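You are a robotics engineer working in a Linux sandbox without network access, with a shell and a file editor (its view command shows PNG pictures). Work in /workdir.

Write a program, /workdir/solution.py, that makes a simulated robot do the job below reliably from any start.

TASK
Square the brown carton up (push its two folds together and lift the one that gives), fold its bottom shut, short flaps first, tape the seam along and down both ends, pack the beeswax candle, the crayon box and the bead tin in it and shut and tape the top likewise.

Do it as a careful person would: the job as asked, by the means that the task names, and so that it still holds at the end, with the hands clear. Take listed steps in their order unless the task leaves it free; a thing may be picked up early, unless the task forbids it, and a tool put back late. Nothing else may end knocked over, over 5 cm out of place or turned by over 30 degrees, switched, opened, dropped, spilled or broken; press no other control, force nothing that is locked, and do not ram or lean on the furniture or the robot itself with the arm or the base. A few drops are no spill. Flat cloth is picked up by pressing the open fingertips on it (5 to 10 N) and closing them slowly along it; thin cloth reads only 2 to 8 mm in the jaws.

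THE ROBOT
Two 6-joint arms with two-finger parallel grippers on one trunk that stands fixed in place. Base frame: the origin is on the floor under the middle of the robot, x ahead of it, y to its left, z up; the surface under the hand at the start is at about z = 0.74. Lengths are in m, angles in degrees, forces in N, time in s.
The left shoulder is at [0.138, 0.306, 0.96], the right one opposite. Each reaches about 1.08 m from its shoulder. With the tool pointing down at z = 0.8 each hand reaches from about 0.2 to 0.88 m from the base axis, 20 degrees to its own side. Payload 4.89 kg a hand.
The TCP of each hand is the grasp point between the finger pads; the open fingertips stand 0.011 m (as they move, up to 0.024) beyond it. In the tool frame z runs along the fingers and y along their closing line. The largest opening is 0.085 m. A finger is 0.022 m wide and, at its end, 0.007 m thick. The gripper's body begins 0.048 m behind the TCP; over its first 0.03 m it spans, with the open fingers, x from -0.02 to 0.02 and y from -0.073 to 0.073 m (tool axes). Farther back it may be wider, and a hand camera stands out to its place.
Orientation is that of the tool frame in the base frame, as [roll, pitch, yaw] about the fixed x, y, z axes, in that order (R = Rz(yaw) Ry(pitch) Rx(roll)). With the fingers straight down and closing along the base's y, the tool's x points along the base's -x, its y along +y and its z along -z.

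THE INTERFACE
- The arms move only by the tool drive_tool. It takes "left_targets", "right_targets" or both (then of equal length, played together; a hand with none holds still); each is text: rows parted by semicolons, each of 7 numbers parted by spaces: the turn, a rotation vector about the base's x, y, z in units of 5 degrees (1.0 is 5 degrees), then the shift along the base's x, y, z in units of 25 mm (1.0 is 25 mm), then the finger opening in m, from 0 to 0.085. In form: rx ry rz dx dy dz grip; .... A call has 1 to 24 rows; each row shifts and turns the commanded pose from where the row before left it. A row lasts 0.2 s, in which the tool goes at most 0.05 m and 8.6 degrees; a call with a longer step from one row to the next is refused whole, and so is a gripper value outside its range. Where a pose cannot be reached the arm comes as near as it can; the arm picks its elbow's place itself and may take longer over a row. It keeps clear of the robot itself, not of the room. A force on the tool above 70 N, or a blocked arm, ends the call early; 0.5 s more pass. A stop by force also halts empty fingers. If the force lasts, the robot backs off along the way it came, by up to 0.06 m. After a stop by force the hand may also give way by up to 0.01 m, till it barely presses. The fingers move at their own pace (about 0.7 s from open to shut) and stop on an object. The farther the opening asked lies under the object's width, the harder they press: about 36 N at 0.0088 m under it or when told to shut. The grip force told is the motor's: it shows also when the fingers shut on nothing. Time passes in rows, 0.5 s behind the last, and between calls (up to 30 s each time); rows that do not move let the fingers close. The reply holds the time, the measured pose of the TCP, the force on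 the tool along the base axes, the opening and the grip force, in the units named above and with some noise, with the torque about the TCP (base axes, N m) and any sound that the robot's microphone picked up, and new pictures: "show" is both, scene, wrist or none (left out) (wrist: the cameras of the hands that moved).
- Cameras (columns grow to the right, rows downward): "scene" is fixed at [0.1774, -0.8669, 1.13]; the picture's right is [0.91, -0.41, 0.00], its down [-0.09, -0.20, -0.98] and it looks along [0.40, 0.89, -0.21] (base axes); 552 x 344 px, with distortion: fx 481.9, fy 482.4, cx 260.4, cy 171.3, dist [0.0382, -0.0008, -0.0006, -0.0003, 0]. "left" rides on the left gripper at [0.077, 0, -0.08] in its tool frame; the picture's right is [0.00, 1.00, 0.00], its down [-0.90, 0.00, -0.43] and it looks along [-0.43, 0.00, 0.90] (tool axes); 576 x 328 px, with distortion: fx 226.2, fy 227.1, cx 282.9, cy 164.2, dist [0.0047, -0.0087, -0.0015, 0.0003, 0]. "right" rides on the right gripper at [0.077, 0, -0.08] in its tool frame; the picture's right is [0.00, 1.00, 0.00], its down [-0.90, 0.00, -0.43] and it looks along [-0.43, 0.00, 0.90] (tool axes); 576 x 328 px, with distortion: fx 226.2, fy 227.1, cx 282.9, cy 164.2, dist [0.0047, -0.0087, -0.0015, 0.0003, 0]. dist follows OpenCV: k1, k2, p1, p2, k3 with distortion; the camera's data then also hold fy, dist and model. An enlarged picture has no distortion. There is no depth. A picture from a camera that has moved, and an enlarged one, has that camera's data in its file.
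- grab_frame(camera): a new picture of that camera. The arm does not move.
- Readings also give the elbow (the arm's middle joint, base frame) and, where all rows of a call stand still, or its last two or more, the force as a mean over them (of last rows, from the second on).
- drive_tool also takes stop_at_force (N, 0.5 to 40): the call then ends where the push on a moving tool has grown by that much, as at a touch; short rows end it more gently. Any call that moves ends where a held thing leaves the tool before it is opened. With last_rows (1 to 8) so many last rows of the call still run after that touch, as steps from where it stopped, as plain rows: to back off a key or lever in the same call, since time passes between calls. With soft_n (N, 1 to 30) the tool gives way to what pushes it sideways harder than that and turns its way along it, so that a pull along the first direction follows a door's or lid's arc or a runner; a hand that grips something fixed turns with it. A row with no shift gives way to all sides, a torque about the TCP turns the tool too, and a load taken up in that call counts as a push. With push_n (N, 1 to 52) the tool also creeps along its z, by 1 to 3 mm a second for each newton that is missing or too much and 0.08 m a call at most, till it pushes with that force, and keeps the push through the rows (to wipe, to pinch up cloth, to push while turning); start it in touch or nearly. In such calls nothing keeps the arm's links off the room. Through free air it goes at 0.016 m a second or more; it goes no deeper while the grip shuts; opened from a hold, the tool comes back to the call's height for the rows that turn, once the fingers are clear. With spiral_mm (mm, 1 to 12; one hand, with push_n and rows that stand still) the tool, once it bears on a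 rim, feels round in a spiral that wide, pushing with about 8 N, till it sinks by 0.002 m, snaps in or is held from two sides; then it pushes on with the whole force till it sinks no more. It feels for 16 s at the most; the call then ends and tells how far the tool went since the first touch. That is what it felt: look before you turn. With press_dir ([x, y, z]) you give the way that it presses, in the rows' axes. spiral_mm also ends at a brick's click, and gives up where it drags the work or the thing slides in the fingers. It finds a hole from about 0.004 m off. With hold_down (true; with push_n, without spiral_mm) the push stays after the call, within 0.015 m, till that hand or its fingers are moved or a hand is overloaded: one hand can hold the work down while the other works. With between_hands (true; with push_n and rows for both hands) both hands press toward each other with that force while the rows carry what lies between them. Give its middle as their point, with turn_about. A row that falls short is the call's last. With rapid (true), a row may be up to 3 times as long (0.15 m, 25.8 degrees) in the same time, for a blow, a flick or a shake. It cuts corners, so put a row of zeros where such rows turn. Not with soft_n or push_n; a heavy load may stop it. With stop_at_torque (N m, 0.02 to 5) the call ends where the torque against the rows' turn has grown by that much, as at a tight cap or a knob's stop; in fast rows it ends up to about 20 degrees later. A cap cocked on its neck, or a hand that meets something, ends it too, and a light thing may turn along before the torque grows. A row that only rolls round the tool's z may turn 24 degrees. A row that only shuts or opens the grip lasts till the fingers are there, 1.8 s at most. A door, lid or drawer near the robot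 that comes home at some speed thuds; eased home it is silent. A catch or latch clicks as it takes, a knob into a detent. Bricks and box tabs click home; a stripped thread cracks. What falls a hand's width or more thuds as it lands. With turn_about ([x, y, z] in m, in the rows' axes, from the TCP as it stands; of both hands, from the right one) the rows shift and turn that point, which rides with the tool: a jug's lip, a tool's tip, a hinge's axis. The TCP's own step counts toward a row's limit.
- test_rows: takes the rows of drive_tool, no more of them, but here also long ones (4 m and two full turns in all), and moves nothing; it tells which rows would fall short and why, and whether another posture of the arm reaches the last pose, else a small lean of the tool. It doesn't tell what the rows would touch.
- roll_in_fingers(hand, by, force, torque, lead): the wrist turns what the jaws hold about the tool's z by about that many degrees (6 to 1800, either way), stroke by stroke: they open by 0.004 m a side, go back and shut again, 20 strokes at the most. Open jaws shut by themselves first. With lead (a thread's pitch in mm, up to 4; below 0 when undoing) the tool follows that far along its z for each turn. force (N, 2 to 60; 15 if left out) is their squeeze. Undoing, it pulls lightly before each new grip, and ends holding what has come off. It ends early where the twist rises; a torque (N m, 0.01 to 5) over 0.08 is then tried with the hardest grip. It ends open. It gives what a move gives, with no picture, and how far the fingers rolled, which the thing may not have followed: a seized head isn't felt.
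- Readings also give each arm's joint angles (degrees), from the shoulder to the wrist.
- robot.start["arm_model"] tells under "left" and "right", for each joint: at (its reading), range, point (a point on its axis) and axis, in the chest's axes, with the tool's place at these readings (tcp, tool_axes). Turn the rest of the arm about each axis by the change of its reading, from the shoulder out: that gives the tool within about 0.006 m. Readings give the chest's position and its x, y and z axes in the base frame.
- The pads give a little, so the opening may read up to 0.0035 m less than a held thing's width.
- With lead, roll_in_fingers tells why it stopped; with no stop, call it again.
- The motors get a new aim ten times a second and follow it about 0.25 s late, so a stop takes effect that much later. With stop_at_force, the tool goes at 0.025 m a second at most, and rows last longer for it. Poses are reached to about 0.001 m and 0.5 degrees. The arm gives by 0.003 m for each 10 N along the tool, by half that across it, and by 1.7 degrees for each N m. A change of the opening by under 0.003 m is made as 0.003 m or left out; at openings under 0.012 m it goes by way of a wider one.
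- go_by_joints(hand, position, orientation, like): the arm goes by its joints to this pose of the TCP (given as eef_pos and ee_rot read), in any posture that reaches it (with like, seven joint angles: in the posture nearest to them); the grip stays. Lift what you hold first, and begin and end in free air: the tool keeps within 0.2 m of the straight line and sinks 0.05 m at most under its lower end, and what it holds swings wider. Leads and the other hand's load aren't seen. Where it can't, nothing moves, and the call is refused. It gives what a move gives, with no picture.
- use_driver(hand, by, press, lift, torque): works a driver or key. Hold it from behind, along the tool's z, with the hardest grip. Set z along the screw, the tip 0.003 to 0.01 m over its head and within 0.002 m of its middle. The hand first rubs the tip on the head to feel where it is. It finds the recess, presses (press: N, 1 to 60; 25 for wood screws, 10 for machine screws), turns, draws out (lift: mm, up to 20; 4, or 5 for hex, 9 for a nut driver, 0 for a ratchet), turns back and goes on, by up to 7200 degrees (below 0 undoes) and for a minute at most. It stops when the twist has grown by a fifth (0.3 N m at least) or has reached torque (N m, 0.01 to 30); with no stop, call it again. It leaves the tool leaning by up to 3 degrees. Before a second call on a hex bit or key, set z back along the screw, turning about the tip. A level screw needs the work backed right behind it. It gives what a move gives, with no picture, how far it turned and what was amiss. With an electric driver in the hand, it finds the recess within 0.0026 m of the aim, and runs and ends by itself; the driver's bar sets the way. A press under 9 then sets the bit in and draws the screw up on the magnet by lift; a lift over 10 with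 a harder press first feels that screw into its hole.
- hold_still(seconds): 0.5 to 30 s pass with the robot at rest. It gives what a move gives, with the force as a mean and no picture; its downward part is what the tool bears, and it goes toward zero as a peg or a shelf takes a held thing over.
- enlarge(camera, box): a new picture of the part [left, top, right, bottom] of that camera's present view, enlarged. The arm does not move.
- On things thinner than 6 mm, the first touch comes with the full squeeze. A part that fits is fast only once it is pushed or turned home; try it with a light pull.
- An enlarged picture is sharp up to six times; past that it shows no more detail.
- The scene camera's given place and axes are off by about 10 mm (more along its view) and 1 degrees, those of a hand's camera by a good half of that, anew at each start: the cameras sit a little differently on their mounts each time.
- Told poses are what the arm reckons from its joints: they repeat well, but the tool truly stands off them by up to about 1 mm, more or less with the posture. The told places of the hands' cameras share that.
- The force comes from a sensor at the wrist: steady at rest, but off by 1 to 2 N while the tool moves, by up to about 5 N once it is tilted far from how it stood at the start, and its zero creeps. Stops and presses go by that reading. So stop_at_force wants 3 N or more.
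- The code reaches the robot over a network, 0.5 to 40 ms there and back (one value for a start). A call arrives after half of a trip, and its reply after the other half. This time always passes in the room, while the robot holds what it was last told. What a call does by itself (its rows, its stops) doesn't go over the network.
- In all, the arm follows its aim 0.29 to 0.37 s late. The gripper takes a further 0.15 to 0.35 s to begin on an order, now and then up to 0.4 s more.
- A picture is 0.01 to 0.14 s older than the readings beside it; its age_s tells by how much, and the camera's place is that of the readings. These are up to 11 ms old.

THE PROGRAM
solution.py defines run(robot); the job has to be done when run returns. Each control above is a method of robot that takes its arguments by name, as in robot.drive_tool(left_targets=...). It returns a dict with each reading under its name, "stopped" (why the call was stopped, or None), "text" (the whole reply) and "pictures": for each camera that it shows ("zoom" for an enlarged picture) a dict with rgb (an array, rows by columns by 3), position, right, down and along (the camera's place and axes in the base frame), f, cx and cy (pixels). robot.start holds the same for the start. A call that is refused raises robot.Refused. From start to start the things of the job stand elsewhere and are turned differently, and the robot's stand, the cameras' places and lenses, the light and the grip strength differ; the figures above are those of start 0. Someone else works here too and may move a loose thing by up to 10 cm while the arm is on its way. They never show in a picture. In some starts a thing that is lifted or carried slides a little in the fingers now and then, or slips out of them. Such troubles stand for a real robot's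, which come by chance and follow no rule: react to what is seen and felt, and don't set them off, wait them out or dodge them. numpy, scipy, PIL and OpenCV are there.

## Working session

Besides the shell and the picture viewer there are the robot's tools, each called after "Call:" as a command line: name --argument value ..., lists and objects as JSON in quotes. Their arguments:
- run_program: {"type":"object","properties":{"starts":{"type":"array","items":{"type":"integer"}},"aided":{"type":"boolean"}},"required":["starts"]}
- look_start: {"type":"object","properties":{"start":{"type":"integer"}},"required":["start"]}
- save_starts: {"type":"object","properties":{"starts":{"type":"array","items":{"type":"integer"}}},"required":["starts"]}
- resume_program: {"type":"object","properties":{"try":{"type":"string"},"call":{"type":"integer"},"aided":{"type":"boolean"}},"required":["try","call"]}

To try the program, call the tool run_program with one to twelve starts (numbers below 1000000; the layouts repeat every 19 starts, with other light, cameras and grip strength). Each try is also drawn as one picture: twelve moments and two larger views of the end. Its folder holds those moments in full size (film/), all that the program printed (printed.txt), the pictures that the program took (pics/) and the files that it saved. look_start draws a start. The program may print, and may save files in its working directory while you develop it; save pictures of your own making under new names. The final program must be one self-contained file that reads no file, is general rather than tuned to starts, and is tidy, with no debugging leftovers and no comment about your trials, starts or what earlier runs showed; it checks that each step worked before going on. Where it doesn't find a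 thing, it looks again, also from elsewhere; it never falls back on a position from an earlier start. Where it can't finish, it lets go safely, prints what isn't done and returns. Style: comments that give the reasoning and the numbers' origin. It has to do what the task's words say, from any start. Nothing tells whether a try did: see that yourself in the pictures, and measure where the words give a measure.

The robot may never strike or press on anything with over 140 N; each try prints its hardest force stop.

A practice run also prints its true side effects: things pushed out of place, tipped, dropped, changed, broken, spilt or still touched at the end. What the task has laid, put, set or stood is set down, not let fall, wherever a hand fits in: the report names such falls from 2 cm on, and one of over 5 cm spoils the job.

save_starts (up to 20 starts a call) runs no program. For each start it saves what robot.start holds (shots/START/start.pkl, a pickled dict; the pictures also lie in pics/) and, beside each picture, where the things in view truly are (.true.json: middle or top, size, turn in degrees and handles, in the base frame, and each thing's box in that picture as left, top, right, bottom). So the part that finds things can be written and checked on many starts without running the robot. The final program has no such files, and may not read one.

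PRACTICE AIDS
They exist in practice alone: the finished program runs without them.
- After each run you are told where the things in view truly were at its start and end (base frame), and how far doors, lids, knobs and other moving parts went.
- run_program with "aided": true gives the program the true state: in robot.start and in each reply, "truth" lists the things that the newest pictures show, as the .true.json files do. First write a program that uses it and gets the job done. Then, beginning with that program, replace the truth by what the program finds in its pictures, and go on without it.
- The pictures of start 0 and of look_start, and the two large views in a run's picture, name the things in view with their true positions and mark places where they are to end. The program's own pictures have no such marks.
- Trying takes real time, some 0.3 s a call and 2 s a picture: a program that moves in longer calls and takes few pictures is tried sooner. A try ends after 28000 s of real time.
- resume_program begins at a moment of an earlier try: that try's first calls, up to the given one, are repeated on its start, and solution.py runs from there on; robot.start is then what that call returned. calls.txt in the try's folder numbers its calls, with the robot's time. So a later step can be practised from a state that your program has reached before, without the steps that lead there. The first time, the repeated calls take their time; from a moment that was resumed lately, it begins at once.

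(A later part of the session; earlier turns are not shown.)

Call:
run_program --starts '[141,160,179,146,133,134,135,137,149,150,151,145]' --aided true

```text
start 141: the program ran to its end; ended at 759 s after 406 calls; force stops 0; side effects: none; picture: runs/069_start141/film.png
truly, at the start (base frame, m): brown carton middle [0.628, -0.371, 0.742], turned -134.0 degrees; beeswax candle middle [0.846, -0.241, 0.765], turned -34.0 degrees; brown carton inside top [0.596, -0.34, 0.818], turned -134.0 degrees; crayon box middle [0.895, -0.168, 0.763], turned -34.0 degrees; bead tin middle [0.944, -0.095, 0.763], turned -34.0 degrees; brown carton back top flap middle [0.588, -0.54, 0.751], turned to 0.0 degrees (shut 90.0, open 0.0); brown carton back wall middle [0.524, -0.478, 0.751], turned to 178.0 degrees (shut 90.0, open 0.0); blue tape gun middle [0.432, -0.628, 0.769], turned -48.0 degrees; brown carton back bottom flap middle [0.46, -0.417, 0.751], turned to 0.0 degrees (shut 90.0, open 0.0); brown carton right bottom flap middle [0.438, -0.444, 0.744], turned to -0.0 degrees (shut 90.0, open 0.0); brown carton front top flap middle [0.692, -0.433, 0.742], turned to 0.0 degrees (shut 90.0, open 0.0); leaflet middle [0.851, -0.637, 0.873], turned -129.0 degrees; brown carton left top flap middle [0.714, -0.405, 0.748], turned to 0.0 degrees (shut 90.0, open 0.0); brown carton left wall middle [0.653, -0.346, 0.748], turned to 2.0 degrees (shut 90.0, open 0.0); brown carton front bottom flap middle [0.564, -0.309, 0.742], turned to 0.0 degrees (shut 90.0, open 0.0); brown carton left bottom flap middle [0.592, -0.286, 0.748], turned to 0.0 degrees (shut 90.0, open 0.0)
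truly, at the end (base frame, m): brown carton middle [0.656, -0.232, 0.792], turned 2.0 degrees; blue tape gun middle [0.462, -0.63, 0.769], turned -68.0 degrees; pink t-shirt middle [0.391, -0.897, 0.772], its own corners (two of the hem, then the upper outer ends) [[0.301, -0.844, 0.742], [0.353, -0.917, 0.741], [0.392, -0.999, 0.743], [0.431, -0.804, 0.741]], the middle of its top edge [0.483, -0.941, 0.749], 23% lying open
truly, parts that move: brown carton back top flap turns from 90 (shut) to 0 (open) degrees: 0 at the start, 0 to 89.8 on the way, 89.7 at the end; brown carton back wall turns from 90 (shut) to 0 (open) degrees: 178 at the start, 45 to 178 on the way, 91.5 at the end; brown carton back bottom flap turns from 90 (shut) to 0 (open) degrees: 0 at the start, 0 to 90 on the way, 89.7 at the end; brown carton right bottom flap turns from 90 (shut) to 0 (open) degrees: -0 at the start, -0 to 96.3 on the way, 89.7 at the end; brown carton front top flap turns from 90 (shut) to 0 (open) degrees: 0 at the start, -1.5 to 90.1 on the way, 90.1 at the end; brown carton left top flap turns from 90 (shut) to 0 (open) degrees: 0 at the start, 0 to 99.2 on the way, 89.7 at the end; brown carton left wall turns from 90 (shut) to 0 (open) degrees: 2 at the start, 2 to 135.1 on the way, 88.5 at the end; brown carton front bottom flap turns from 90 (shut) to 0 (open) degrees: 0 at the start, 0 to 90 on the way, 90 at the end
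pack the bead tin: the fingers have missed the bead tin
pack the bead tin: the right hand does not reach its goal
DONE

start 160: the program ran to its end; ended at 737 s after 383 calls; force stops 0; side effects: none; picture: runs/069_start160/film.png
truly, at the start (base frame, m): brown carton middle [0.628, -0.371, 0.742], turned -134.0 degrees; beeswax candle middle [0.846, -0.241, 0.765], turned -34.0 degrees; brown carton inside top [0.596, -0.34, 0.818], turned -134.0 degrees; crayon box middle [0.895, -0.168, 0.763], turned -34.0 degrees; bead tin middle [0.944, -0.095, 0.763], turned -34.0 degrees; blue tape gun middle [0.432, -0.628, 0.769], turned -48.0 degrees; brown carton back top flap middle [0.588, -0.54, 0.751], turned to 0.0 degrees (shut 90.0, open 0.0); brown carton back wall middle [0.524, -0.478, 0.751], turned to 178.0 degrees (shut 90.0, open 0.0); brown carton back bottom flap middle [0.46, -0.417, 0.751], turned to 0.0 degrees (shut 90.0, open 0.0); brown carton right bottom flap middle [0.438, -0.444, 0.744], turned to -0.0 degrees (shut 90.0, open 0.0); brown carton left bottom flap middle [0.592, -0.286, 0.748], turned to 0.0 degrees (shut 90.0, open 0.0); brown carton front top flap middle [0.692, -0.433, 0.742], turned to 0.0 degrees (shut 90.0, open 0.0); brown carton left top flap middle [0.714, -0.405, 0.748], turned to 0.0 degrees (shut 90.0, open 0.0); brown carton left wall middle [0.653, -0.346, 0.748], turned to 2.0 degrees (shut 90.0, open 0.0); brown carton front bottom flap middle [0.564, -0.309, 0.742], turned to 0.0 degrees (shut 90.0, open 0.0); leaflet middle [0.851, -0.637, 0.873], turned -129.0 degrees
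truly, at the end (base frame, m): brown carton middle [0.659, -0.233, 0.792], turned 2.0 degrees; blue tape gun middle [0.459, -0.629, 0.769], turned -69.0 degrees; pink t-shirt middle [0.391, -0.897, 0.772], its own corners (two of the hem, then the upper outer ends) [[0.301, -0.844, 0.742], [0.353, -0.917, 0.741], [0.392, -0.999, 0.743], [0.431, -0.804, 0.741]], the middle of its top edge [0.483, -0.941, 0.749], 23% lying open
truly, parts that move: brown carton back top flap turns from 90 (shut) to 0 (open) degrees: 0 at the start, 0 to 89.9 on the way, 89.7 at the end; brown carton back wall turns from 90 (shut) to 0 (open) degrees: 178 at the start, 45 to 178 on the way, 91.5 at the end; brown carton back bottom flap turns from 90 (shut) to 0 (open) degrees: 0 at the start, 0 to 90.3 on the way, 90 at the end; brown carton right bottom flap turns from 90 (shut) to 0 (open) degrees: -0 at the start, -0 to 96.3 on the way, 89.7 at the end; brown carton left bottom flap turns from 90 (shut) to 0 (open) degrees: 0 at the start, 0 to 96.5 on the way, 89.7 at the end; brown carton front top flap turns from 90 (shut) to 0 (open) degrees: 0 at the start, -0.7 to 90.1 on the way, 90.1 at the end; brown carton left top flap turns from 90 (shut) to 0 (open) degrees: 0 at the start, 0 to 98.5 on the way, 89.8 at the end; brown carton left wall turns from 90 (shut) to 0 (open) degrees: 2 at the start, 2 to 135.1 on the way, 88.5 at the end
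DONE

start 179: the program ran to its end; ended at 725 s after 385 calls; force stops 0; side effects: none; picture: runs/069_start179/film.png
truly, at the start (base frame, m): brown carton middle [0.628, -0.371, 0.742], turned -134.0 degrees; beeswax candle middle [0.846, -0.241, 0.765], turned -34.0 degrees; brown carton inside top [0.596, -0.34, 0.818], turned -134.0 degrees; crayon box middle [0.895, -0.168, 0.763], turned -34.0 degrees; bead tin middle [0.944, -0.094, 0.763], turned -34.0 degrees; brown carton back wall middle [0.524, -0.478, 0.751], turned to 178.0 degrees (shut 90.0, open 0.0); brown carton back top flap middle [0.588, -0.54, 0.751], turned to 0.0 degrees (shut 90.0, open 0.0); brown carton back bottom flap middle [0.46, -0.416, 0.751], turned to 0.0 degrees (shut 90.0, open 0.0); blue tape gun middle [0.432, -0.628, 0.769], turned -48.0 degrees; brown carton right bottom flap middle [0.438, -0.444, 0.744], turned to -0.0 degrees (shut 90.0, open 0.0); brown carton front top flap middle [0.692, -0.432, 0.742], turned to 0.0 degrees (shut 90.0, open 0.0); brown carton left top flap middle [0.714, -0.405, 0.748], turned to 0.0 degrees (shut 90.0, open 0.0); brown carton left wall middle [0.653, -0.345, 0.748], turned to 2.0 degrees (shut 90.0, open 0.0); brown carton front bottom flap middle [0.564, -0.309, 0.742], turned to 0.0 degrees (shut 90.0, open 0.0); brown carton left bottom flap middle [0.592, -0.286, 0.748], turned to 0.0 degrees (shut 90.0, open 0.0); leaflet middle [0.852, -0.637, 0.873], turned -129.0 degrees
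truly, at the end (base frame, m): brown carton middle [0.658, -0.233, 0.792], turned 1.0 degrees; blue tape gun middle [0.459, -0.628, 0.769], turned -68.0 degrees; pink t-shirt middle [0.392, -0.897, 0.772], its own corners (two of the hem, then the upper outer ends) [[0.301, -0.844, 0.742], [0.353, -0.917, 0.741], [0.392, -0.999, 0.743], [0.431, -0.804, 0.741]], the middle of its top edge [0.483, -0.941, 0.749], 23% lying open
truly, parts that move: brown carton back wall turns from 90 (shut) to 0 (open) degrees: 178 at the start, 45 to 178 on the way, 91.3 at the end; brown carton back top flap turns from 90 (shut) to 0 (open) degrees: 0 at the start, 0 to 90 on the way, 89.7 at the end; brown carton back bottom flap turns from 90 (shut) to 0 (open) degrees: 0 at the start, 0 to 90 on the way, 90 at the end; brown carton right bottom flap turns from 90 (shut) to 0 (open) degrees: -0 at the start, -0 to 95.6 on the way, 89.7 at the end; brown carton front top flap turns from 90 (shut) to 0 (open) degrees: 0 at the start, -1.5 to 90.2 on the way, 90.1 at the end; brown carton left top flap turns from 90 (shut) to 0 (open) degrees: 0 at the start, 0 to 99.1 on the way, 89.8 at the end; brown carton left wall turns from 90 (shut) to 0 (open) degrees: 2 at the start, 2 to 135.1 on the way, 88.7 at the end; brown carton front bottom flap turns from 90 (shut) to 0 (open) degrees: 0 at the start, -0.9 to 90.1 on the way, 90 at the end
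DONE

start 146: the program ran to its end; ended at 773 s after 409 calls; force stops 0; side effects: none; picture: runs/069_start146/film.png
truly, at the start (base frame, m): brown carton middle [0.79, -0.088, 0.742], turned -124.0 degrees; beeswax candle middle [1.005, 0.036, 0.765], turned -9.0 degrees; brown carton inside top [0.753, -0.064, 0.818], turned -124.0 degrees; crayon box middle [1.018, 0.123, 0.763], turned -9.0 degrees; bead tin middle [1.031, 0.21, 0.763], turned -9.0 degrees; brown carton back wall middle [0.707, -0.213, 0.751], turned to 178.0 degrees (shut 90.0, open 0.0); brown carton back top flap middle [0.781, -0.262, 0.751], turned to 0.0 degrees (shut 90.0, open 0.0); brown carton back bottom flap middle [0.633, -0.164, 0.751], turned to 0.0 degrees (shut 90.0, open 0.0); brown carton right bottom flap middle [0.617, -0.196, 0.744], turned to -0.0 degrees (shut 90.0, open 0.0); blue tape gun middle [0.545, -0.357, 0.769], turned -46.0 degrees; brown carton front top flap middle [0.864, -0.138, 0.742], turned to 0.0 degrees (shut 90.0, open 0.0); brown carton left wall middle [0.809, -0.059, 0.748], turned to 2.0 degrees (shut 90.0, open 0.0); brown carton front bottom flap middle [0.716, -0.039, 0.742], turned to 0.0 degrees (shut 90.0, open 0.0); brown carton left top flap middle [0.88, -0.106, 0.748], turned to 0.0 degrees (shut 90.0, open 0.0); brown carton left bottom flap middle [0.739, -0.012, 0.748], turned to 0.0 degrees (shut 90.0, open 0.0); leaflet middle [1.128, -0.293, 0.873], turned -147.0 degrees
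truly, at the end (base frame, m): brown carton middle [0.744, -0.033, 0.792], turned -7.0 degrees; pink t-shirt middle [0.533, -0.614, 0.772], its own corners (two of the hem, then the upper outer ends) [[0.442, -0.561, 0.742], [0.495, -0.634, 0.741], [0.533, -0.716, 0.743], [0.572, -0.521, 0.741]], the middle of its top edge [0.625, -0.658, 0.749], 23% lying open; blue tape gun middle [0.542, -0.355, 0.769], turned -47.0 degrees
truly, parts that move: brown carton back wall turns from 90 (shut) to 0 (open) degrees: 178 at the start, 45 to 178 on the way, 91.6 at the end; brown carton back top flap turns from 90 (shut) to 0 (open) degrees: 0 at the start, 0 to 90 on the way, 89.6 at the end; brown carton back bottom flap turns from 90 (shut) to 0 (open) degrees: 0 at the start, 0 to 90 on the way, 89.9 at the end; brown carton right bottom flap turns from 90 (shut) to 0 (open) degrees: -0 at the start, -0 to 97.8 on the way, 89.7 at the end; brown carton front top flap turns from 90 (shut) to 0 (open) degrees: 0 at the start, -0.8 to 90.1 on the way, 90.1 at the end; brown carton left wall turns from 90 (shut) to 0 (open) degrees: 2 at the start, 2 to 135.1 on the way, 88.4 at the end; brown carton front bottom flap turns from 90 (shut) to 0 (open) degrees: 0 at the start, 0 to 90.1 on the way, 89.9 at the end; brown carton left top flap turns from 90 (shut) to 0 (open) degrees: 0 at the start, 0 to 99 on the way, 89.8 at the end
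DONE

start 133: the program ran to its end; ended at 605 s after 341 calls; force stops 0; side effects: none; picture: runs/069_start133/film.png
truly, at the start (base frame, m): brown carton middle [0.681, 0.166, 0.742], turned -95.0 degrees; beeswax candle middle [0.693, 0.388, 0.765], turned -3.0 degrees; brown carton inside top [0.636, 0.169, 0.818], turned -95.0 degrees; crayon box middle [0.697, 0.475, 0.763], turned -3.0 degrees; bead tin middle [0.701, 0.563, 0.763], turned -3.0 degrees; brown carton back bottom flap middle [0.58, 0.024, 0.751], turned to 0.0 degrees (shut 90.0, open 0.0); brown carton right bottom flap middle [0.581, -0.012, 0.744], turned to -0.0 degrees (shut 90.0, open 0.0); brown carton back wall middle [0.668, 0.016, 0.751], turned to 178.0 degrees (shut 90.0, open 0.0); brown carton back top flap middle [0.757, 0.009, 0.751], turned to 0.0 degrees (shut 90.0, open 0.0); brown carton front bottom flap middle [0.592, 0.173, 0.742], turned to 0.0 degrees (shut 90.0, open 0.0); blue tape gun middle [0.707, -0.202, 0.769], turned -1.0 degrees; brown carton left bottom flap middle [0.599, 0.208, 0.748], turned to 0.0 degrees (shut 90.0, open 0.0); brown carton left wall middle [0.684, 0.201, 0.748], turned to 2.0 degrees (shut 90.0, open 0.0); brown carton front top flap middle [0.769, 0.158, 0.742], turned to 0.0 degrees (shut 90.0, open 0.0); brown carton left top flap middle [0.768, 0.194, 0.748], turned to 0.0 degrees (shut 90.0, open 0.0); red project board middle [0.697, 0.475, 0.744], turned -3.0 degrees
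truly, at the end (base frame, m): brown carton middle [0.633, 0.178, 0.792], turned 1.0 degrees; red project board middle [0.697, 0.475, 0.744], turned -3.0 degrees
truly, parts that move: brown carton back bottom flap turns from 90 (shut) to 0 (open) degrees: 0 at the start, 0 to 90.2 on the way, 90 at the end; brown carton right bottom flap turns from 90 (shut) to 0 (open) degrees: -0 at the start, -0 to 99.5 on the way, 89.7 at the end; brown carton back wall turns from 90 (shut) to 0 (open) degrees: 178 at the start, 45 to 178 on the way, 92.3 at the end; brown carton back top flap turns from 90 (shut) to 0 (open) degrees: 0 at the start, 0 to 89.9 on the way, 89.7 at the end; brown carton front bottom flap turns from 90 (shut) to 0 (open) degrees: 0 at the start, 0 to 90.3 on the way, 90 at the end; brown carton left bottom flap turns from 90 (shut) to 0 (open) degrees: 0 at the start, 0 to 96 on the way, 89.7 at the end; brown carton left wall turns from 90 (shut) to 0 (open) degrees: 2 at the start, 2 to 135.1 on the way, 87.7 at the end; brown carton front top flap turns from 90 (shut) to 0 (open) degrees: 0 at the start, -1.1 to 90.1 on the way, 90.1 at the end
DONE

start 134: the program ran to its end; ended at 640 s after 360 calls; force stops 0; side effects: none; picture: runs/069_start134/film.png
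truly, at the start (base frame, m): brown carton middle [0.643, 0.218, 0.742], turned -104.0 degrees; beeswax candle middle [0.634, 0.462, 0.765], turned -80.0 degrees; brown carton inside top [0.6, 0.229, 0.818], turned -104.0 degrees; crayon box middle [0.721, 0.477, 0.763], turned -80.0 degrees; bead tin middle [0.808, 0.492, 0.763], turned -80.0 degrees; brown carton back bottom flap middle [0.522, 0.093, 0.751], turned to 0.0 degrees (shut 90.0, open 0.0); brown carton right bottom flap middle [0.517, 0.058, 0.744], turned to -0.0 degrees (shut 90.0, open 0.0); brown carton back wall middle [0.608, 0.072, 0.751], turned to 178.0 degrees (shut 90.0, open 0.0); brown carton back top flap middle [0.694, 0.052, 0.751], turned to 0.0 degrees (shut 90.0, open 0.0); brown carton front bottom flap middle [0.557, 0.239, 0.742], turned to 0.1 degrees (shut 90.0, open 0.0); brown carton left bottom flap middle [0.569, 0.272, 0.748], turned to 0.0 degrees (shut 90.0, open 0.0); blue tape gun middle [0.645, -0.188, 0.769], turned -8.0 degrees; brown carton left wall middle [0.651, 0.252, 0.748], turned to 2.0 degrees (shut 90.0, open 0.0); red project board middle [0.721, 0.477, 0.744], turned -80.0 degrees; brown carton front top flap middle [0.729, 0.197, 0.742], turned to 0.1 degrees (shut 90.0, open 0.0); brown carton left top flap middle [0.734, 0.232, 0.748], turned to 0.0 degrees (shut 90.0, open 0.0)
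truly, at the end (base frame, m): brown carton middle [0.601, 0.208, 0.792], turned 0.0 degrees; pink t-shirt middle [0.811, -0.407, 0.772], its own corners (two of the hem, then the upper outer ends) [[0.71, -0.434, 0.742], [0.798, -0.448, 0.741], [0.884, -0.479, 0.743], [0.773, -0.313, 0.741]], the middle of its top edge [0.907, -0.373, 0.749], 23% lying open; red project board middle [0.721, 0.477, 0.744], turned -80.0 degrees
truly, parts that move: brown carton back bottom flap turns from 90 (shut) to 0 (open) degrees: 0 at the start, 0 to 90 on the way, 90 at the end; brown carton right bottom flap turns from 90 (shut) to 0 (open) degrees: -0 at the start, -0 to 100.4 on the way, 89.7 at the end; brown carton back wall turns from 90 (shut) to 0 (open) degrees: 178 at the start, 45 to 178 on the way, 91.2 at the end; brown carton back top flap turns from 90 (shut) to 0 (open) degrees: 0 at the start, 0 to 90 on the way, 89.7 at the end; brown carton front bottom flap turns from 90 (shut) to 0 (open) degrees: 0.1 at the start, 0.1 to 90.2 on the way, 90 at the end; brown carton left bottom flap turns from 90 (shut) to 0 (open) degrees: 0 at the start, 0 to 96.1 on the way, 89.7 at the end; brown carton left wall turns from 90 (shut) to 0 (open) degrees: 2 at the start, 2 to 135.1 on the way, 88.8 at the end; brown carton front top flap turns from 90 (shut) to 0 (open) degrees: 0.1 at the start, 0.1 to 90.1 on the way, 90.1 at the end
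pack the beeswax candle: the beeswax candle has slipped out of the fingers
DONE

start 135: the program ran to its end; ended at 625 s after 348 calls; force stops 0; side effects: none; picture: runs/069_start135/film.png
truly, at the start (base frame, m): brown carton middle [0.644, 0.095, 0.742], turned -68.0 degrees; beeswax candle middle [0.725, 0.379, 0.765], turned 108.0 degrees; brown carton inside top [0.603, 0.078, 0.818], turned -68.0 degrees; crayon box middle [0.641, 0.352, 0.763], turned 108.0 degrees; bead tin middle [0.557, 0.324, 0.763], turned 108.0 degrees; brown carton back bottom flap middle [0.619, -0.078, 0.751], turned to 0.0 degrees (shut 90.0, open 0.0); brown carton right bottom flap middle [0.636, -0.109, 0.744], turned to -0.0 degrees (shut 90.0, open 0.0); brown carton back wall middle [0.701, -0.044, 0.751], turned to 178.0 degrees (shut 90.0, open 0.0); brown carton front bottom flap middle [0.562, 0.061, 0.742], turned to 0.0 degrees (shut 90.0, open 0.0); brown carton right wall middle [0.715, -0.077, 0.744], turned to 2.0 degrees (shut 90.0, open 0.0); brown carton left bottom flap middle [0.552, 0.095, 0.748], turned to 0.0 degrees (shut 90.0, open 0.0); blue tape gun middle [0.654, -0.254, 0.769], turned 0.0 degrees; brown carton left wall middle [0.631, 0.127, 0.748], turned to 2.0 degrees (shut 90.0, open 0.0); brown carton back top flap middle [0.784, -0.01, 0.751], turned to 0.0 degrees (shut 90.0, open 0.0); brown carton right top flap middle [0.793, -0.044, 0.744], turned to -0.0 degrees (shut 90.0, open 0.0); brown carton front top flap middle [0.727, 0.129, 0.742], turned to 0.0 degrees (shut 90.0, open 0.0)
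truly, at the end (base frame, m): brown carton middle [0.66, 0.147, 0.792], turned -11.0 degrees; pink t-shirt middle [0.811, -0.457, 0.772], its own corners (two of the hem, then the upper outer ends) [[0.709, -0.484, 0.742], [0.798, -0.499, 0.741], [0.884, -0.529, 0.743], [0.773, -0.364, 0.741]], the middle of its top edge [0.907, -0.423, 0.749], 23% lying open
truly, parts that move: brown carton back bottom flap turns from 90 (shut) to 0 (open) degrees: 0 at the start, 0 to 90 on the way, 90 at the end; brown carton right bottom flap turns from 90 (shut) to 0 (open) degrees: -0 at the start, -0 to 96.7 on the way, 89.7 at the end; brown carton back wall turns from 90 (shut) to 0 (open) degrees: 178 at the start, 45 to 178 on the way, 91 at the end; brown carton front bottom flap turns from 90 (shut) to 0 (open) degrees: 0 at the start, 0 to 90.1 on the way, 90 at the end; brown carton right wall turns from 90 (shut) to 0 (open) degrees: 2 at the start, 2 to 135.1 on the way, 89 at the end; brown carton left bottom flap turns from 90 (shut) to 0 (open) degrees: 0 at the start, 0 to 96.1 on the way, 89.7 at the end; brown carton left wall turns from 90 (shut) to 0 (open) degrees: 2 at the start, 2 to 135.1 on the way, 89 at the end; brown carton back top flap turns from 90 (shut) to 0 (open) degrees: 0 at the start, 0 to 90 on the way, 89.8 at the end
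DONE

start 137: the program ran to its end; ended at 615 s after 343 calls; force stops 0; side effects: none; picture: runs/069_start137/film.png
truly, at the start (base frame, m): brown carton middle [0.709, 0.089, 0.742], turned -104.0 degrees; beeswax candle middle [0.56, 0.315, 0.765], turned -50.0 degrees; brown carton inside top [0.666, 0.1, 0.818], turned -104.0 degrees; crayon box middle [0.627, 0.371, 0.763], turned -50.0 degrees; bead tin middle [0.695, 0.428, 0.763], turned -50.0 degrees; brown carton back bottom flap middle [0.585, -0.034, 0.751], turned to 0.0 degrees (shut 90.0, open 0.0); brown carton back wall middle [0.671, -0.056, 0.751], turned to 178.0 degrees (shut 90.0, open 0.0); brown carton front bottom flap middle [0.623, 0.111, 0.742], turned to 0.0 degrees (shut 90.0, open 0.0); red project board middle [0.627, 0.371, 0.744], turned -50.0 degrees; brown carton left bottom flap middle [0.635, 0.144, 0.748], turned to 0.0 degrees (shut 90.0, open 0.0); brown carton left wall middle [0.717, 0.123, 0.748], turned to 2.0 degrees (shut 90.0, open 0.0); brown carton back top flap middle [0.758, -0.079, 0.751], turned to 0.0 degrees (shut 90.0, open 0.0); brown carton front top flap middle [0.795, 0.067, 0.742], turned to 0.0 degrees (shut 90.0, open 0.0); brown carton left top flap middle [0.8, 0.102, 0.748], turned to 0.0 degrees (shut 90.0, open 0.0); blue tape gun middle [0.677, -0.279, 0.769], turned 0.0 degrees
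truly, at the end (base frame, m): brown carton middle [0.649, 0.163, 0.792], turned -6.0 degrees; red project board middle [0.627, 0.371, 0.744], turned -50.0 degrees; blue tape gun middle [0.685, -0.281, 0.769], turned 0.0 degrees
truly, parts that move: brown carton back bottom flap turns from 90 (shut) to 0 (open) degrees: 0 at the start, 0 to 90 on the way, 90 at the end; brown carton back wall turns from 90 (shut) to 0 (open) degrees: 178 at the start, 45 to 178 on the way, 92.6 at the end; brown carton front bottom flap turns from 90 (shut) to 0 (open) degrees: 0 at the start, 0 to 90.1 on the way, 89.9 at the end; brown carton left bottom flap turns from 90 (shut) to 0 (open) degrees: 0 at the start, 0 to 95.6 on the way, 89.7 at the end; brown carton left wall turns from 90 (shut) to 0 (open) degrees: 2 at the start, 2 to 135.1 on the way, 87.4 at the end; brown carton back top flap turns from 90 (shut) to 0 (open) degrees: 0 at the start, 0 to 90 on the way, 89.8 at the end; brown carton front top flap turns from 90 (shut) to 0 (open) degrees: 0 at the start, -1.5 to 90.1 on the way, 90.1 at the end; brown carton left top flap turns from 90 (shut) to 0 (open) degrees: 0 at the start, 0 to 98.1 on the way, 89.8 at the end
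DONE

start 149: the program ran to its end; ended at 639 s after 349 calls; force stops 0; side effects: none; picture: runs/069_start149/film.png
truly, at the start (base frame, m): beeswax candle middle [0.66, 0.566, 0.765], turned 126.0 degrees; brown carton inside top [0.579, 0.218, 0.818], turned -116.0 degrees; crayon box middle [0.589, 0.515, 0.763], turned 126.0 degrees; bead tin middle [0.517, 0.463, 0.763], turned 126.0 degrees; brown carton back wall middle [0.553, 0.063, 0.751], turned to 178.0 degrees (shut 90.0, open 0.0); brown carton back bottom flap middle [0.473, 0.103, 0.751], turned to 0.0 degrees (shut 90.0, open 0.0); brown carton back top flap middle [0.633, 0.024, 0.751], turned to 0.0 degrees (shut 90.0, open 0.0); brown carton right bottom flap middle [0.461, 0.069, 0.744], turned to -0.0 degrees (shut 90.0, open 0.0); brown carton front bottom flap middle [0.539, 0.237, 0.742], turned to 0.0 degrees (shut 90.0, open 0.0); brown carton left wall middle [0.634, 0.229, 0.748], turned to 2.0 degrees (shut 90.0, open 0.0); brown carton front top flap middle [0.699, 0.159, 0.742], turned to 0.0 degrees (shut 90.0, open 0.0); brown carton left bottom flap middle [0.558, 0.267, 0.748], turned to 0.0 degrees (shut 90.0, open 0.0); brown carton left top flap middle [0.711, 0.192, 0.748], turned to 0.0 degrees (shut 90.0, open 0.0); red project board middle [0.589, 0.515, 0.744], turned 126.0 degrees; blue tape gun middle [0.59, -0.158, 0.769], turned -9.0 degrees
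truly, at the end (base frame, m): brown carton middle [0.562, 0.262, 0.792], turned 0.0 degrees; red project board middle [0.589, 0.515, 0.744], turned 126.0 degrees; pink t-shirt middle [0.761, -0.357, 0.772], its own corners (two of the hem, then the upper outer ends) [[0.659, -0.384, 0.742], [0.748, -0.399, 0.741], [0.833, -0.429, 0.743], [0.723, -0.264, 0.741]], the middle of its top edge [0.857, -0.323, 0.749], 23% lying open; blue tape gun middle [0.588, -0.159, 0.769], turned -9.0 degrees
truly, parts that move: brown carton back wall turns from 90 (shut) to 0 (open) degrees: 178 at the start, 45 to 178 on the way, 92.6 at the end; brown carton back bottom flap turns from 90 (shut) to 0 (open) degrees: 0 at the start, 0 to 90 on the way, 90 at the end; brown carton back top flap turns from 90 (shut) to 0 (open) degrees: 0 at the start, 0 to 90.1 on the way, 89.8 at the end; brown carton right bottom flap turns from 90 (shut) to 0 (open) degrees: -0 at the start, -0 to 100.1 on the way, 89.7 at the end; brown carton front bottom flap turns from 90 (shut) to 0 (open) degrees: 0 at the start, 0 to 90.1 on the way, 89.9 at the end; brown carton left wall turns from 90 (shut) to 0 (open) degrees: 2 at the start, 2 to 135.1 on the way, 87.4 at the end; brown carton front top flap turns from 90 (shut) to 0 (open) degrees: 0 at the start, -0.7 to 90.2 on the way, 90.2 at the end; brown carton left bottom flap turns from 90 (shut) to 0 (open) degrees: 0 at the start, 0 to 95.7 on the way, 89.7 at the end
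DONE

start 150: the program ran to its end; ended at 632 s after 349 calls; force stops 0; side effects: none; picture: runs/069_start150/film.png
truly, at the start (base frame, m): brown carton middle [0.666, 0.17, 0.742], turned -103.0 degrees; beeswax candle middle [0.583, 0.392, 0.765], turned -63.0 degrees; brown carton inside top [0.623, 0.18, 0.818], turned -103.0 degrees; crayon box middle [0.661, 0.432, 0.763], turned -63.0 degrees; bead tin middle [0.74, 0.472, 0.763], turned -63.0 degrees; brown carton right bottom flap middle [0.543, 0.008, 0.744], turned to -0.0 degrees (shut 90.0, open 0.0); brown carton back bottom flap middle [0.547, 0.043, 0.751], turned to 0.0 degrees (shut 90.0, open 0.0); brown carton back wall middle [0.634, 0.024, 0.751], turned to 178.0 degrees (shut 90.0, open 0.0); brown carton back top flap middle [0.72, 0.005, 0.751], turned to 0.0 degrees (shut 90.0, open 0.0); red project board middle [0.661, 0.432, 0.744], turned -63.0 degrees; blue tape gun middle [0.713, -0.176, 0.769], turned 6.0 degrees; brown carton front bottom flap middle [0.58, 0.19, 0.742], turned to 0.0 degrees (shut 90.0, open 0.0); brown carton left bottom flap middle [0.591, 0.223, 0.748], turned to 0.0 degrees (shut 90.0, open 0.0); brown carton left wall middle [0.674, 0.204, 0.748], turned to 2.0 degrees (shut 90.0, open 0.0); brown carton front top flap middle [0.753, 0.151, 0.742], turned to 0.0 degrees (shut 90.0, open 0.0); brown carton left top flap middle [0.757, 0.186, 0.748], turned to 0.0 degrees (shut 90.0, open 0.0)
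truly, at the end (base frame, m): brown carton middle [0.627, 0.196, 0.792], turned -2.0 degrees; red project board middle [0.661, 0.432, 0.744], turned -63.0 degrees
truly, parts that move: brown carton right bottom flap turns from 90 (shut) to 0 (open) degrees: -0 at the start, -0 to 98.4 on the way, 89.7 at the end; brown carton back bottom flap turns from 90 (shut) to 0 (open) degrees: 0 at the start, 0 to 90.1 on the way, 90 at the end; brown carton back wall turns from 90 (shut) to 0 (open) degrees: 178 at the start, 45 to 178 on the way, 92.1 at the end; brown carton back top flap turns from 90 (shut) to 0 (open) degrees: 0 at the start, 0 to 90.2 on the way, 89.9 at the end; brown carton front bottom flap turns from 90 (shut) to 0 (open) degrees: 0 at the start, 0 to 90.3 on the way, 90 at the end; brown carton left bottom flap turns from 90 (shut) to 0 (open) degrees: 0 at the start, 0 to 96.6 on the way, 89.7 at the end; brown carton left wall turns from 90 (shut) to 0 (open) degrees: 2 at the start, 2 to 135.1 on the way, 87.9 at the end; brown carton front top flap turns from 90 (shut) to 0 (open) degrees: 0 at the start, -0.4 to 90.3 on the way, 90.3 at the end
DONE

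start 151: the program ran to its end; ended at 657 s after 378 calls; force stops 0; side effects: none; picture: runs/069_start151/film.png
truly, at the start (base frame, m): brown carton middle [0.677, 0.108, 0.742], turned -58.0 degrees; beeswax candle middle [0.529, 0.498, 0.765], turned -171.0 degrees; brown carton inside top [0.639, 0.085, 0.818], turned -58.0 degrees; crayon box middle [0.542, 0.411, 0.763], turned -171.0 degrees; bead tin middle [0.555, 0.324, 0.763], turned -171.0 degrees; brown carton front bottom flap middle [0.602, 0.061, 0.742], turned to 0.0 degrees (shut 90.0, open 0.0); brown carton left bottom flap middle [0.586, 0.093, 0.748], turned to 0.0 degrees (shut 90.0, open 0.0); red project board middle [0.542, 0.411, 0.744], turned -171.0 degrees; brown carton back bottom flap middle [0.682, -0.066, 0.751], turned to 0.0 degrees (shut 90.0, open 0.0); brown carton right bottom flap middle [0.704, -0.093, 0.744], turned to -0.0 degrees (shut 90.0, open 0.0); brown carton left wall middle [0.658, 0.138, 0.748], turned to 2.0 degrees (shut 90.0, open 0.0); brown carton back wall middle [0.757, -0.018, 0.751], turned to 178.0 degrees (shut 90.0, open 0.0); blue tape gun middle [0.637, -0.218, 0.769], turned -15.0 degrees; brown carton right wall middle [0.776, -0.048, 0.744], turned to 2.0 degrees (shut 90.0, open 0.0); brown carton left top flap middle [0.73, 0.183, 0.748], turned to 0.0 degrees (shut 90.0, open 0.0); brown carton front top flap middle [0.752, 0.156, 0.742], turned to 0.0 degrees (shut 90.0, open 0.0)
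truly, at the end (base frame, m): brown carton middle [0.635, 0.178, 0.792], turned -6.0 degrees; red project board middle [0.542, 0.411, 0.744], turned -171.0 degrees; pink t-shirt middle [0.811, -0.457, 0.772], its own corners (two of the hem, then the upper outer ends) [[0.709, -0.484, 0.742], [0.798, -0.499, 0.741], [0.884, -0.529, 0.743], [0.773, -0.364, 0.741]], the middle of its top edge [0.907, -0.423, 0.749], 23% lying open; blue tape gun middle [0.631, -0.218, 0.769], turned -16.0 degrees
truly, parts that move: brown carton front bottom flap turns from 90 (shut) to 0 (open) degrees: 0 at the start, 0 to 90.2 on the way, 90 at the end; brown carton left bottom flap turns from 90 (shut) to 0 (open) degrees: 0 at the start, 0 to 97.2 on the way, 89.7 at the end; brown carton back bottom flap turns from 90 (shut) to 0 (open) degrees: 0 at the start, 0 to 90 on the way, 90 at the end; brown carton right bottom flap turns from 90 (shut) to 0 (open) degrees: -0 at the start, -0 to 98.7 on the way, 89.7 at the end; brown carton left wall turns from 90 (shut) to 0 (open) degrees: 2 at the start, 2 to 135.1 on the way, 89.2 at the end; brown carton back wall turns from 90 (shut) to 0 (open) degrees: 178 at the start, 45 to 178 on the way, 90.8 at the end; brown carton right wall turns from 90 (shut) to 0 (open) degrees: 2 at the start, 2 to 135.1 on the way, 89.2 at the end; brown carton left top flap turns from 90 (shut) to 0 (open) degrees: 0 at the start, 0 to 98.1 on the way, 89.9 at the end
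DONE

start 145: the program ran to its end; ended at 613 s after 354 calls; force stops 0; side effects: none; picture: runs/069_start145/film.png
truly, at the start (base frame, m): brown carton middle [0.552, 0.066, 0.742], turned -73.0 degrees; beeswax candle middle [0.5, 0.478, 0.765], turned -137.0 degrees; brown carton inside top [0.51, 0.053, 0.818], turned -73.0 degrees; crayon box middle [0.559, 0.413, 0.763], turned -137.0 degrees; bead tin middle [0.619, 0.348, 0.763], turned -137.0 degrees; brown carton back wall middle [0.596, -0.077, 0.751], turned to 178.0 degrees (shut 90.0, open 0.0); brown carton left wall middle [0.542, 0.1, 0.748], turned to 2.0 degrees (shut 90.0, open 0.0); brown carton back bottom flap middle [0.511, -0.103, 0.751], turned to 0.0 degrees (shut 90.0, open 0.0); brown carton front bottom flap middle [0.467, 0.041, 0.742], turned to 0.0 degrees (shut 90.0, open 0.0); brown carton back top flap middle [0.681, -0.051, 0.751], turned to 0.0 degrees (shut 90.0, open 0.0); brown carton left bottom flap middle [0.461, 0.075, 0.748], turned to 0.0 degrees (shut 90.0, open 0.0); brown carton front top flap middle [0.637, 0.092, 0.742], turned to 0.0 degrees (shut 90.0, open 0.0); brown carton left top flap middle [0.623, 0.125, 0.748], turned to 0.0 degrees (shut 90.0, open 0.0); blue tape gun middle [0.615, -0.254, 0.769], turned 5.0 degrees; red project board middle [0.559, 0.413, 0.744], turned -137.0 degrees; leaflet middle [0.878, 0.19, 0.873], turned -70.0 degrees
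truly, at the end (base frame, m): brown carton middle [0.601, 0.149, 0.792], turned -11.0 degrees; red project board middle [0.559, 0.413, 0.744], turned -137.0 degrees; pink t-shirt middle [0.761, -0.457, 0.772], its own corners (two of the hem, then the upper outer ends) [[0.659, -0.484, 0.742], [0.748, -0.499, 0.741], [0.834, -0.529, 0.743], [0.723, -0.364, 0.741]], the middle of its top edge [0.857, -0.423, 0.749], 23% lying open; blue tape gun middle [0.617, -0.257, 0.769], turned 4.0 degrees
truly, parts that move: brown carton back wall turns from 90 (shut) to 0 (open) degrees: 178 at the start, 45 to 178 on the way, 92.6 at the end; brown carton left wall turns from 90 (shut) to 0 (open) degrees: 2 at the start, 2 to 135.1 on the way, 87.4 at the end; brown carton back bottom flap turns from 90 (shut) to 0 (open) degrees: 0 at the start, 0 to 90.2 on the way, 90 at the end; brown carton front bottom flap turns from 90 (shut) to 0 (open) degrees: 0 at the start, 0 to 90.3 on the way, 90 at the end; brown carton back top flap turns from 90 (shut) to 0 (open) degrees: 0 at the start, 0 to 90 on the way, 89.8 at the end; brown carton left bottom flap turns from 90 (shut) to 0 (open) degrees: 0 at the start, 0 to 96.2 on the way, 89.8 at the end; brown carton front top flap turns from 90 (shut) to 0 (open) degrees: 0 at the start, -1.4 to 90.2 on the way, 90.2 at the end; brown carton left top flap turns from 90 (shut) to 0 (open) degrees: 0 at the start, 0 to 99.1 on the way, 89.8 at the end
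DONE
```

```bash
cd /workdir && wc -l src/*.py && cat final.sh mk.sh && cat src/a_geom.py src/b*.py
```

```text
    92 src/a_geom.py
   186 src/b_arm.py
   203 src/c_vision.py
   147 src/d_things.py
   117 src/e_look.py
   112 src/f_room.py
   166 src/g_poses.py
   129 src/h_strokes.py
   762 src/i_job.py
  1914 total
#!/bin/bash
# the final program: src without its log/probe/note lines
cd /workdir; cat src/*.py | grep -vE '^\s*(log|probe|note)\(' > solution.py; python -m py_compile solution.py; grep -nE '\b(log|probe|note)\(' solution.py | grep -v np.log
#!/bin/bash
cd /workdir; cat src/*.py "$@" > solution.py; python -m py_compile solution.py
import contextlib
import itertools
import re
from functools import partial

import cv2
import numpy as np
from scipy.spatial.transform import Rotation

X, Y, Z = np.eye(3)
TABLE = 0.74            # height of the work surface, from the robot's description
HANDS = ('left', 'right')
OTHER = {'left': 'right', 'right': 'left'}


class Failed(Exception):
    """A step that could not be finished."""


class OutOfReach(Failed):
    """A hand that has fallen short of its goal."""


class Slipped(Failed):
    """A thing that has left the fingers."""


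def unit(v):
    v = np.asarray(v, float)
    return v / np.linalg.norm(v)


def cos(deg):
    return np.cos(np.radians(deg))


def sin(deg):
    return np.sin(np.radians(deg))


def wrap(deg):
    return (deg + 180) % 360 - 180


def heading(v):
    return np.degrees(np.arctan2(v[1], v[0]))


def level(deg):
    """The level unit vector with this heading."""
    return np.array([cos(deg), sin(deg), 0.0])


def turn(axis, deg):
    return Rotation.from_rotvec(unit(axis) * np.radians(deg)).as_matrix()


def ramp(x, low, high):
    return np.clip((x - low) / (high - low), 0, 1)


def tool(z, x):
    """Tool orientation with the fingers along z and the camera's side towards x."""
    z = unit(z)
    x = unit(x - z * (x @ z))
    return np.column_stack([x, np.cross(z, x), z])


def leaning(towards, deg):
    """Fingers down, their tips swung by deg to a level direction; the camera is on the other side."""
    return tool(sin(deg) * towards - cos(deg) * Z, -towards)


def placed(pose, points):
    """Points of a thing that stands at pose = (x, y, heading), in the base frame."""
    c, s = cos(pose[2]), sin(pose[2])
    return np.asarray(points) @ np.array([[c, s, 0], [-s, c, 0], [0, 0, 1]]) + [pose[0], pose[1], TABLE]


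def all_placed(poses, points):
    """The same for many poses at once."""
    turns = Rotation.from_euler('z', poses[:, 2:], degrees=True).as_matrix()
    return np.einsum('fij,nj->fni', turns, points) + (poses * [1, 1, 0] + TABLE * Z)[:, None]


def box(xs, ys, zs):
    return np.array(list(itertools.product(xs, ys, zs)), float)


def drum(x, y, radius, zs):
    return np.array([[x + radius * cos(a), y + radius * sin(a), z] for a in range(0, 360, 10) for z in zs])


# ---------------------------------------------------------------- the arms
# Link lengths, offsets and joint ranges are those of robot.start['arm_model'].

SIDE = {'left': 1, 'right': -1}
BASE = {hand: np.array([0.06, 0.42 * side, 0.96]) for hand, side in SIDE.items()}


def tip(opening):
    """How far the fingertips stand beyond the TCP; they swing forward as they shut."""
    return np.interp(opening, (0, 0.03, 0.05, 0.07, 0.085), (0.024, 0.0235, 0.021, 0.016, 0.011))


def posture(hand, p, R):
    """The arm at a tool pose, or at a stack of them.

    Returns how many degrees it keeps from its joints' ends, from full stretch and from a straight
    wrist (below 0: out of reach), the last joint's angle, and ten points along the arm from the wrist back.
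    """
    def dot(a, b):
        return (a * b).sum(axis=-1)

    def flat_unit(angle):
        return np.stack([np.cos(angle), np.sin(angle), 0 * angle], axis=-1)

    side, x, z = -SIDE[hand], R[..., 0], R[..., 2]
    wrist = p - 0.242 * z
    w = wrist - BASE[hand]
    radius = np.hypot(w[..., 0], w[..., 1])
    pan = np.arctan2(w[..., 1], w[..., 0]) - side * np.arcsin(0.134 / np.maximum(radius, 0.134))
    out, across = flat_unit(pan), flat_unit(pan + np.pi / 2)
    link = np.cross(z, across) + 1e-9
    link /= np.linalg.norm(link, axis=-1, keepdims=True)
    r, h = dot(w - 0.1 * link, out), (w - 0.1 * link)[..., 2]
    bend = (r * r + h * h - 0.425 ** 2 - 0.392 ** 2) / (2 * 0.425 * 0.392)
    elbow = np.arccos(np.clip(bend, -1, 1))
    shoulder = np.arctan2(r, h) - np.arctan2(0.392 * np.sin(elbow), 0.425 + 0.392 * np.cos(elbow))
    pitch = (np.degrees(shoulder + elbow - np.arctan2(-link[..., 2], dot(link, out))) + 76) % 360 - 76
    swing = np.degrees(np.arccos(np.clip(side * dot(z, across), -1, 1)))
    roll = np.degrees(np.arctan2(dot(np.cross(x, link), z), -dot(link, x)))
    elbow = np.degrees(elbow) - 100 * np.maximum(bend - 1, 0)
    spare = np.min([elbow - 10, 2 * (158 - elbow), 400 * (radius - 0.17), pitch + 60, 267 - pitch,
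                    swing - 5, 175 - swing, 172 - np.abs(roll)], axis=0)
    offset, upper = side * 0.134 * across, 0.425 * (np.sin(shoulder)[..., None] * out + np.cos(shoulder)[..., None] * Z)
    forearm_end = wrist - 0.1 * link - offset
    balls = [wrist, wrist - 0.1 * link] + [forearm_end + (BASE[hand] + upper - forearm_end) * k for k in (0, 0.3, 0.6)]
    balls += [BASE[hand] + offset + upper * k for k in (0.91, 0.6, 0.33, 0)] + [BASE[hand] + 0 * upper]
    return spare, roll, np.stack(balls, axis=-2)


def slack(hand, p, R):
    return posture(hand, p, R)[0]


def between(a, b, share):
    rotation = Rotation.from_matrix(b[1] @ a[1].T).as_rotvec()
    return a[0] + (b[0] - a[0]) * share, Rotation.from_rotvec(rotation * share).as_matrix() @ a[1]


def apart(a, b):
    """Distance and angle between two poses."""
    return np.linalg.norm(b[0] - a[0]), np.degrees(Rotation.from_matrix(b[1] @ a[1].T).magnitude())


def even_way(hand, a, b):
    """Rows on the straight way from a to b along which the last joint turns evenly, not through its end."""
    first, last = (posture(hand, *pose[:2])[1] for pose in (a, b))
    axis = np.cross(a[1][:, 2], b[1][:, 2])
    swing = np.degrees(np.arctan2(np.linalg.norm(axis), a[1][:, 2] @ b[1][:, 2]))
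    way = [a]
    for share in np.arange(1, 13) / 12:
        p, R = a[0] + (b[0] - a[0]) * share, turn(axis + 1e-12, swing * share) @ a[1]
        way.append((p, R @ turn(Z, first + (last - first) * share - posture(hand, p, R)[1])))
    steps = np.cumsum([0] + [max(d / 0.045, angle / 8, 1e-6) for d, angle in map(apart, way, way[1:])])
    marks = np.interp(np.linspace(0, steps[-1], int(steps[-1] * 1.05) + 2)[1:-1], steps, range(13))
    return [(*between(way[int(m)], way[int(m) + 1], m % 1), b[2]) for m in marks] + [b]


class Arms:
    """Moves the hands through goals (position, orientation, opening) given in the base frame."""

    def __init__(self, robot):
        self.robot, self.reading = robot, robot.start
        self.aim = {hand: (*self.pose(hand), 0.085) for hand in HANDS}
        self.loads = {}         # for a hand that carries something: that thing, and the pose that puts it back
        self.rips = 0           # how often tape has been heard to come off the roll

    def pose(self, hand):
        return (np.array(self.reading[hand + '_eef_pos']),
                Rotation.from_euler('xyz', self.reading[hand + '_ee_rot'], degrees=True).as_matrix())

    def force(self, hand):
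        return np.array(self.reading[hand + '_ft_force'])

    def width(self, hand):
        return self.reading[hand + '_gripper_width']

    def holds(self, hand):
        return self.width(hand) > self.aim[hand][2] + 0.002

    def take_pose(self, hand):
        self.aim[hand] = (*self.pose(hand), self.aim[hand][2])

    def move(self, speed=0.045, spin=8.0, rest=0, **named):
        """Take the named hands through their goals in step, at most speed (m) and spin (degrees) a row.

        Other named arguments go to drive_tool. Returns True if the move ended at a touch. The robot also
        stops when a hand leaves a thing that it merely pressed, and an arm that gives way to the other
        one falls a little short; then the move is taken up again.
        """
        goals = {hand: named.pop(hand) for hand in HANDS if hand in named}
        goals = {hand: g if isinstance(g, list) else [g] for hand, g in goals.items()}
        count = max(map(len, goals.values()))
        left = [{hand: g[min(k, len(g) - 1)] for hand, g in goals.items()} for k in range(count)]
        left, retries = left + left[-1:] * rest, 2
        while left:
            rows, now = [], {hand: self.aim[hand] for hand in goals}
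            for k, goal in enumerate(left):
                steps = max(max(d / speed, angle / spin) for d, angle in (apart(now[h], goal[h]) for h in goals))
                steps = max(1, int(np.ceil(steps - 1e-6)))
                rows += [(k + (i == steps), {h: (*between(now[h], goal[h], i / steps), goal[h][2]) for h in goals})
                         for i in range(1, steps + 1)]
                now = goal
            rows = rows[:24]
            stopped = self.drive([row for _, row in rows], named)
            if stopped and self.loads:
                self.reading = self.robot.hold_still(seconds=0.5)       # empty fingers shut meanwhile
            for hand, (thing, _) in self.loads.items():
                if not self.holds(hand):
                    raise Slipped(f'the {thing.name} has slipped out of the fingers')
            short = {hand: apart(self.pose(hand), self.aim[hand]) for hand in goals
                     if hand + ' hand out of reach' in self.reading['text'] and self.off_aim(hand)}
            for hand in short:
                self.take_pose(hand)
            if short and (not retries or np.any(np.array(list(short.values())) > (0.02, 8))):
                raise OutOfReach(f'the {" and the ".join(short)} hand does not reach its goal')
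            if short:
                left, retries = left[max(rows[-1][0] - 1, 0):], retries - 1
            elif not stopped:
                left = left[rows[-1][0]:]
            elif 'as much as was asked' in stopped:
                return True
            elif 'left the tool' not in stopped:
                raise Failed(stopped)
            else:
                row = re.search(r'row (\d+)', stopped)
                left = left[min(rows[int(row[1]) - 1 if row else -1][0], len(left) - 1):]

    def drive(self, rows, options):
        texts = {}
        for hand in rows[0]:
            lines = []
            for row in rows:
                (p0, R0, _), (p, R, opening) = self.aim[hand], row[hand]
                step = np.r_[np.degrees(Rotation.from_matrix(R @ R0.T).as_rotvec()) / 5, (p - p0) / 0.025, opening]
                lines.append(' '.join(f'{v:.5f}' for v in step))
                self.aim[hand] = row[hand]
            texts[hand + '_targets'] = '; '.join(lines)
        self.reading = self.robot.drive_tool(**texts, **options)
        self.rips += len(re.findall(r'\brip\b', self.reading['text']))
        if self.reading['stopped']:         # a stop sets both hands' aims to where they are
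            for hand in HANDS:
                self.take_pose(hand)
        return self.reading['stopped']

    def off_aim(self, hand):
        distance, angle = apart(self.pose(hand), self.aim[hand])
        return distance > 0.004 or angle > 1.5

    def travel(self, **goals):
        """Take the hands through free air, where they may have to turn far; one that falls short sets out anew."""
        for attempts_left in (2, 1, 0):
            try:
                return self.move(**{hand: even_way(hand, self.aim[hand], goals[hand]) for hand in goals})
            except OutOfReach:
                if not attempts_left:
                    raise

    def set_opening(self, hand, opening):
        self.move(**{hand: (*self.aim[hand][:2], opening)}, rest=1)

    def rise(self, hand, height, speed=0.03):
        """Go straight up to this height over the table, or as far up as the arm reaches."""
        p, R, opening = self.aim[hand]
        by = max(np.linspace(max(TABLE + height - p[2], 0), 0, 12), key=lambda h: min(slack(hand, p + h * Z, R), 4))
        self.move(speed, **{hand: (p + by * Z, R, opening)})
```

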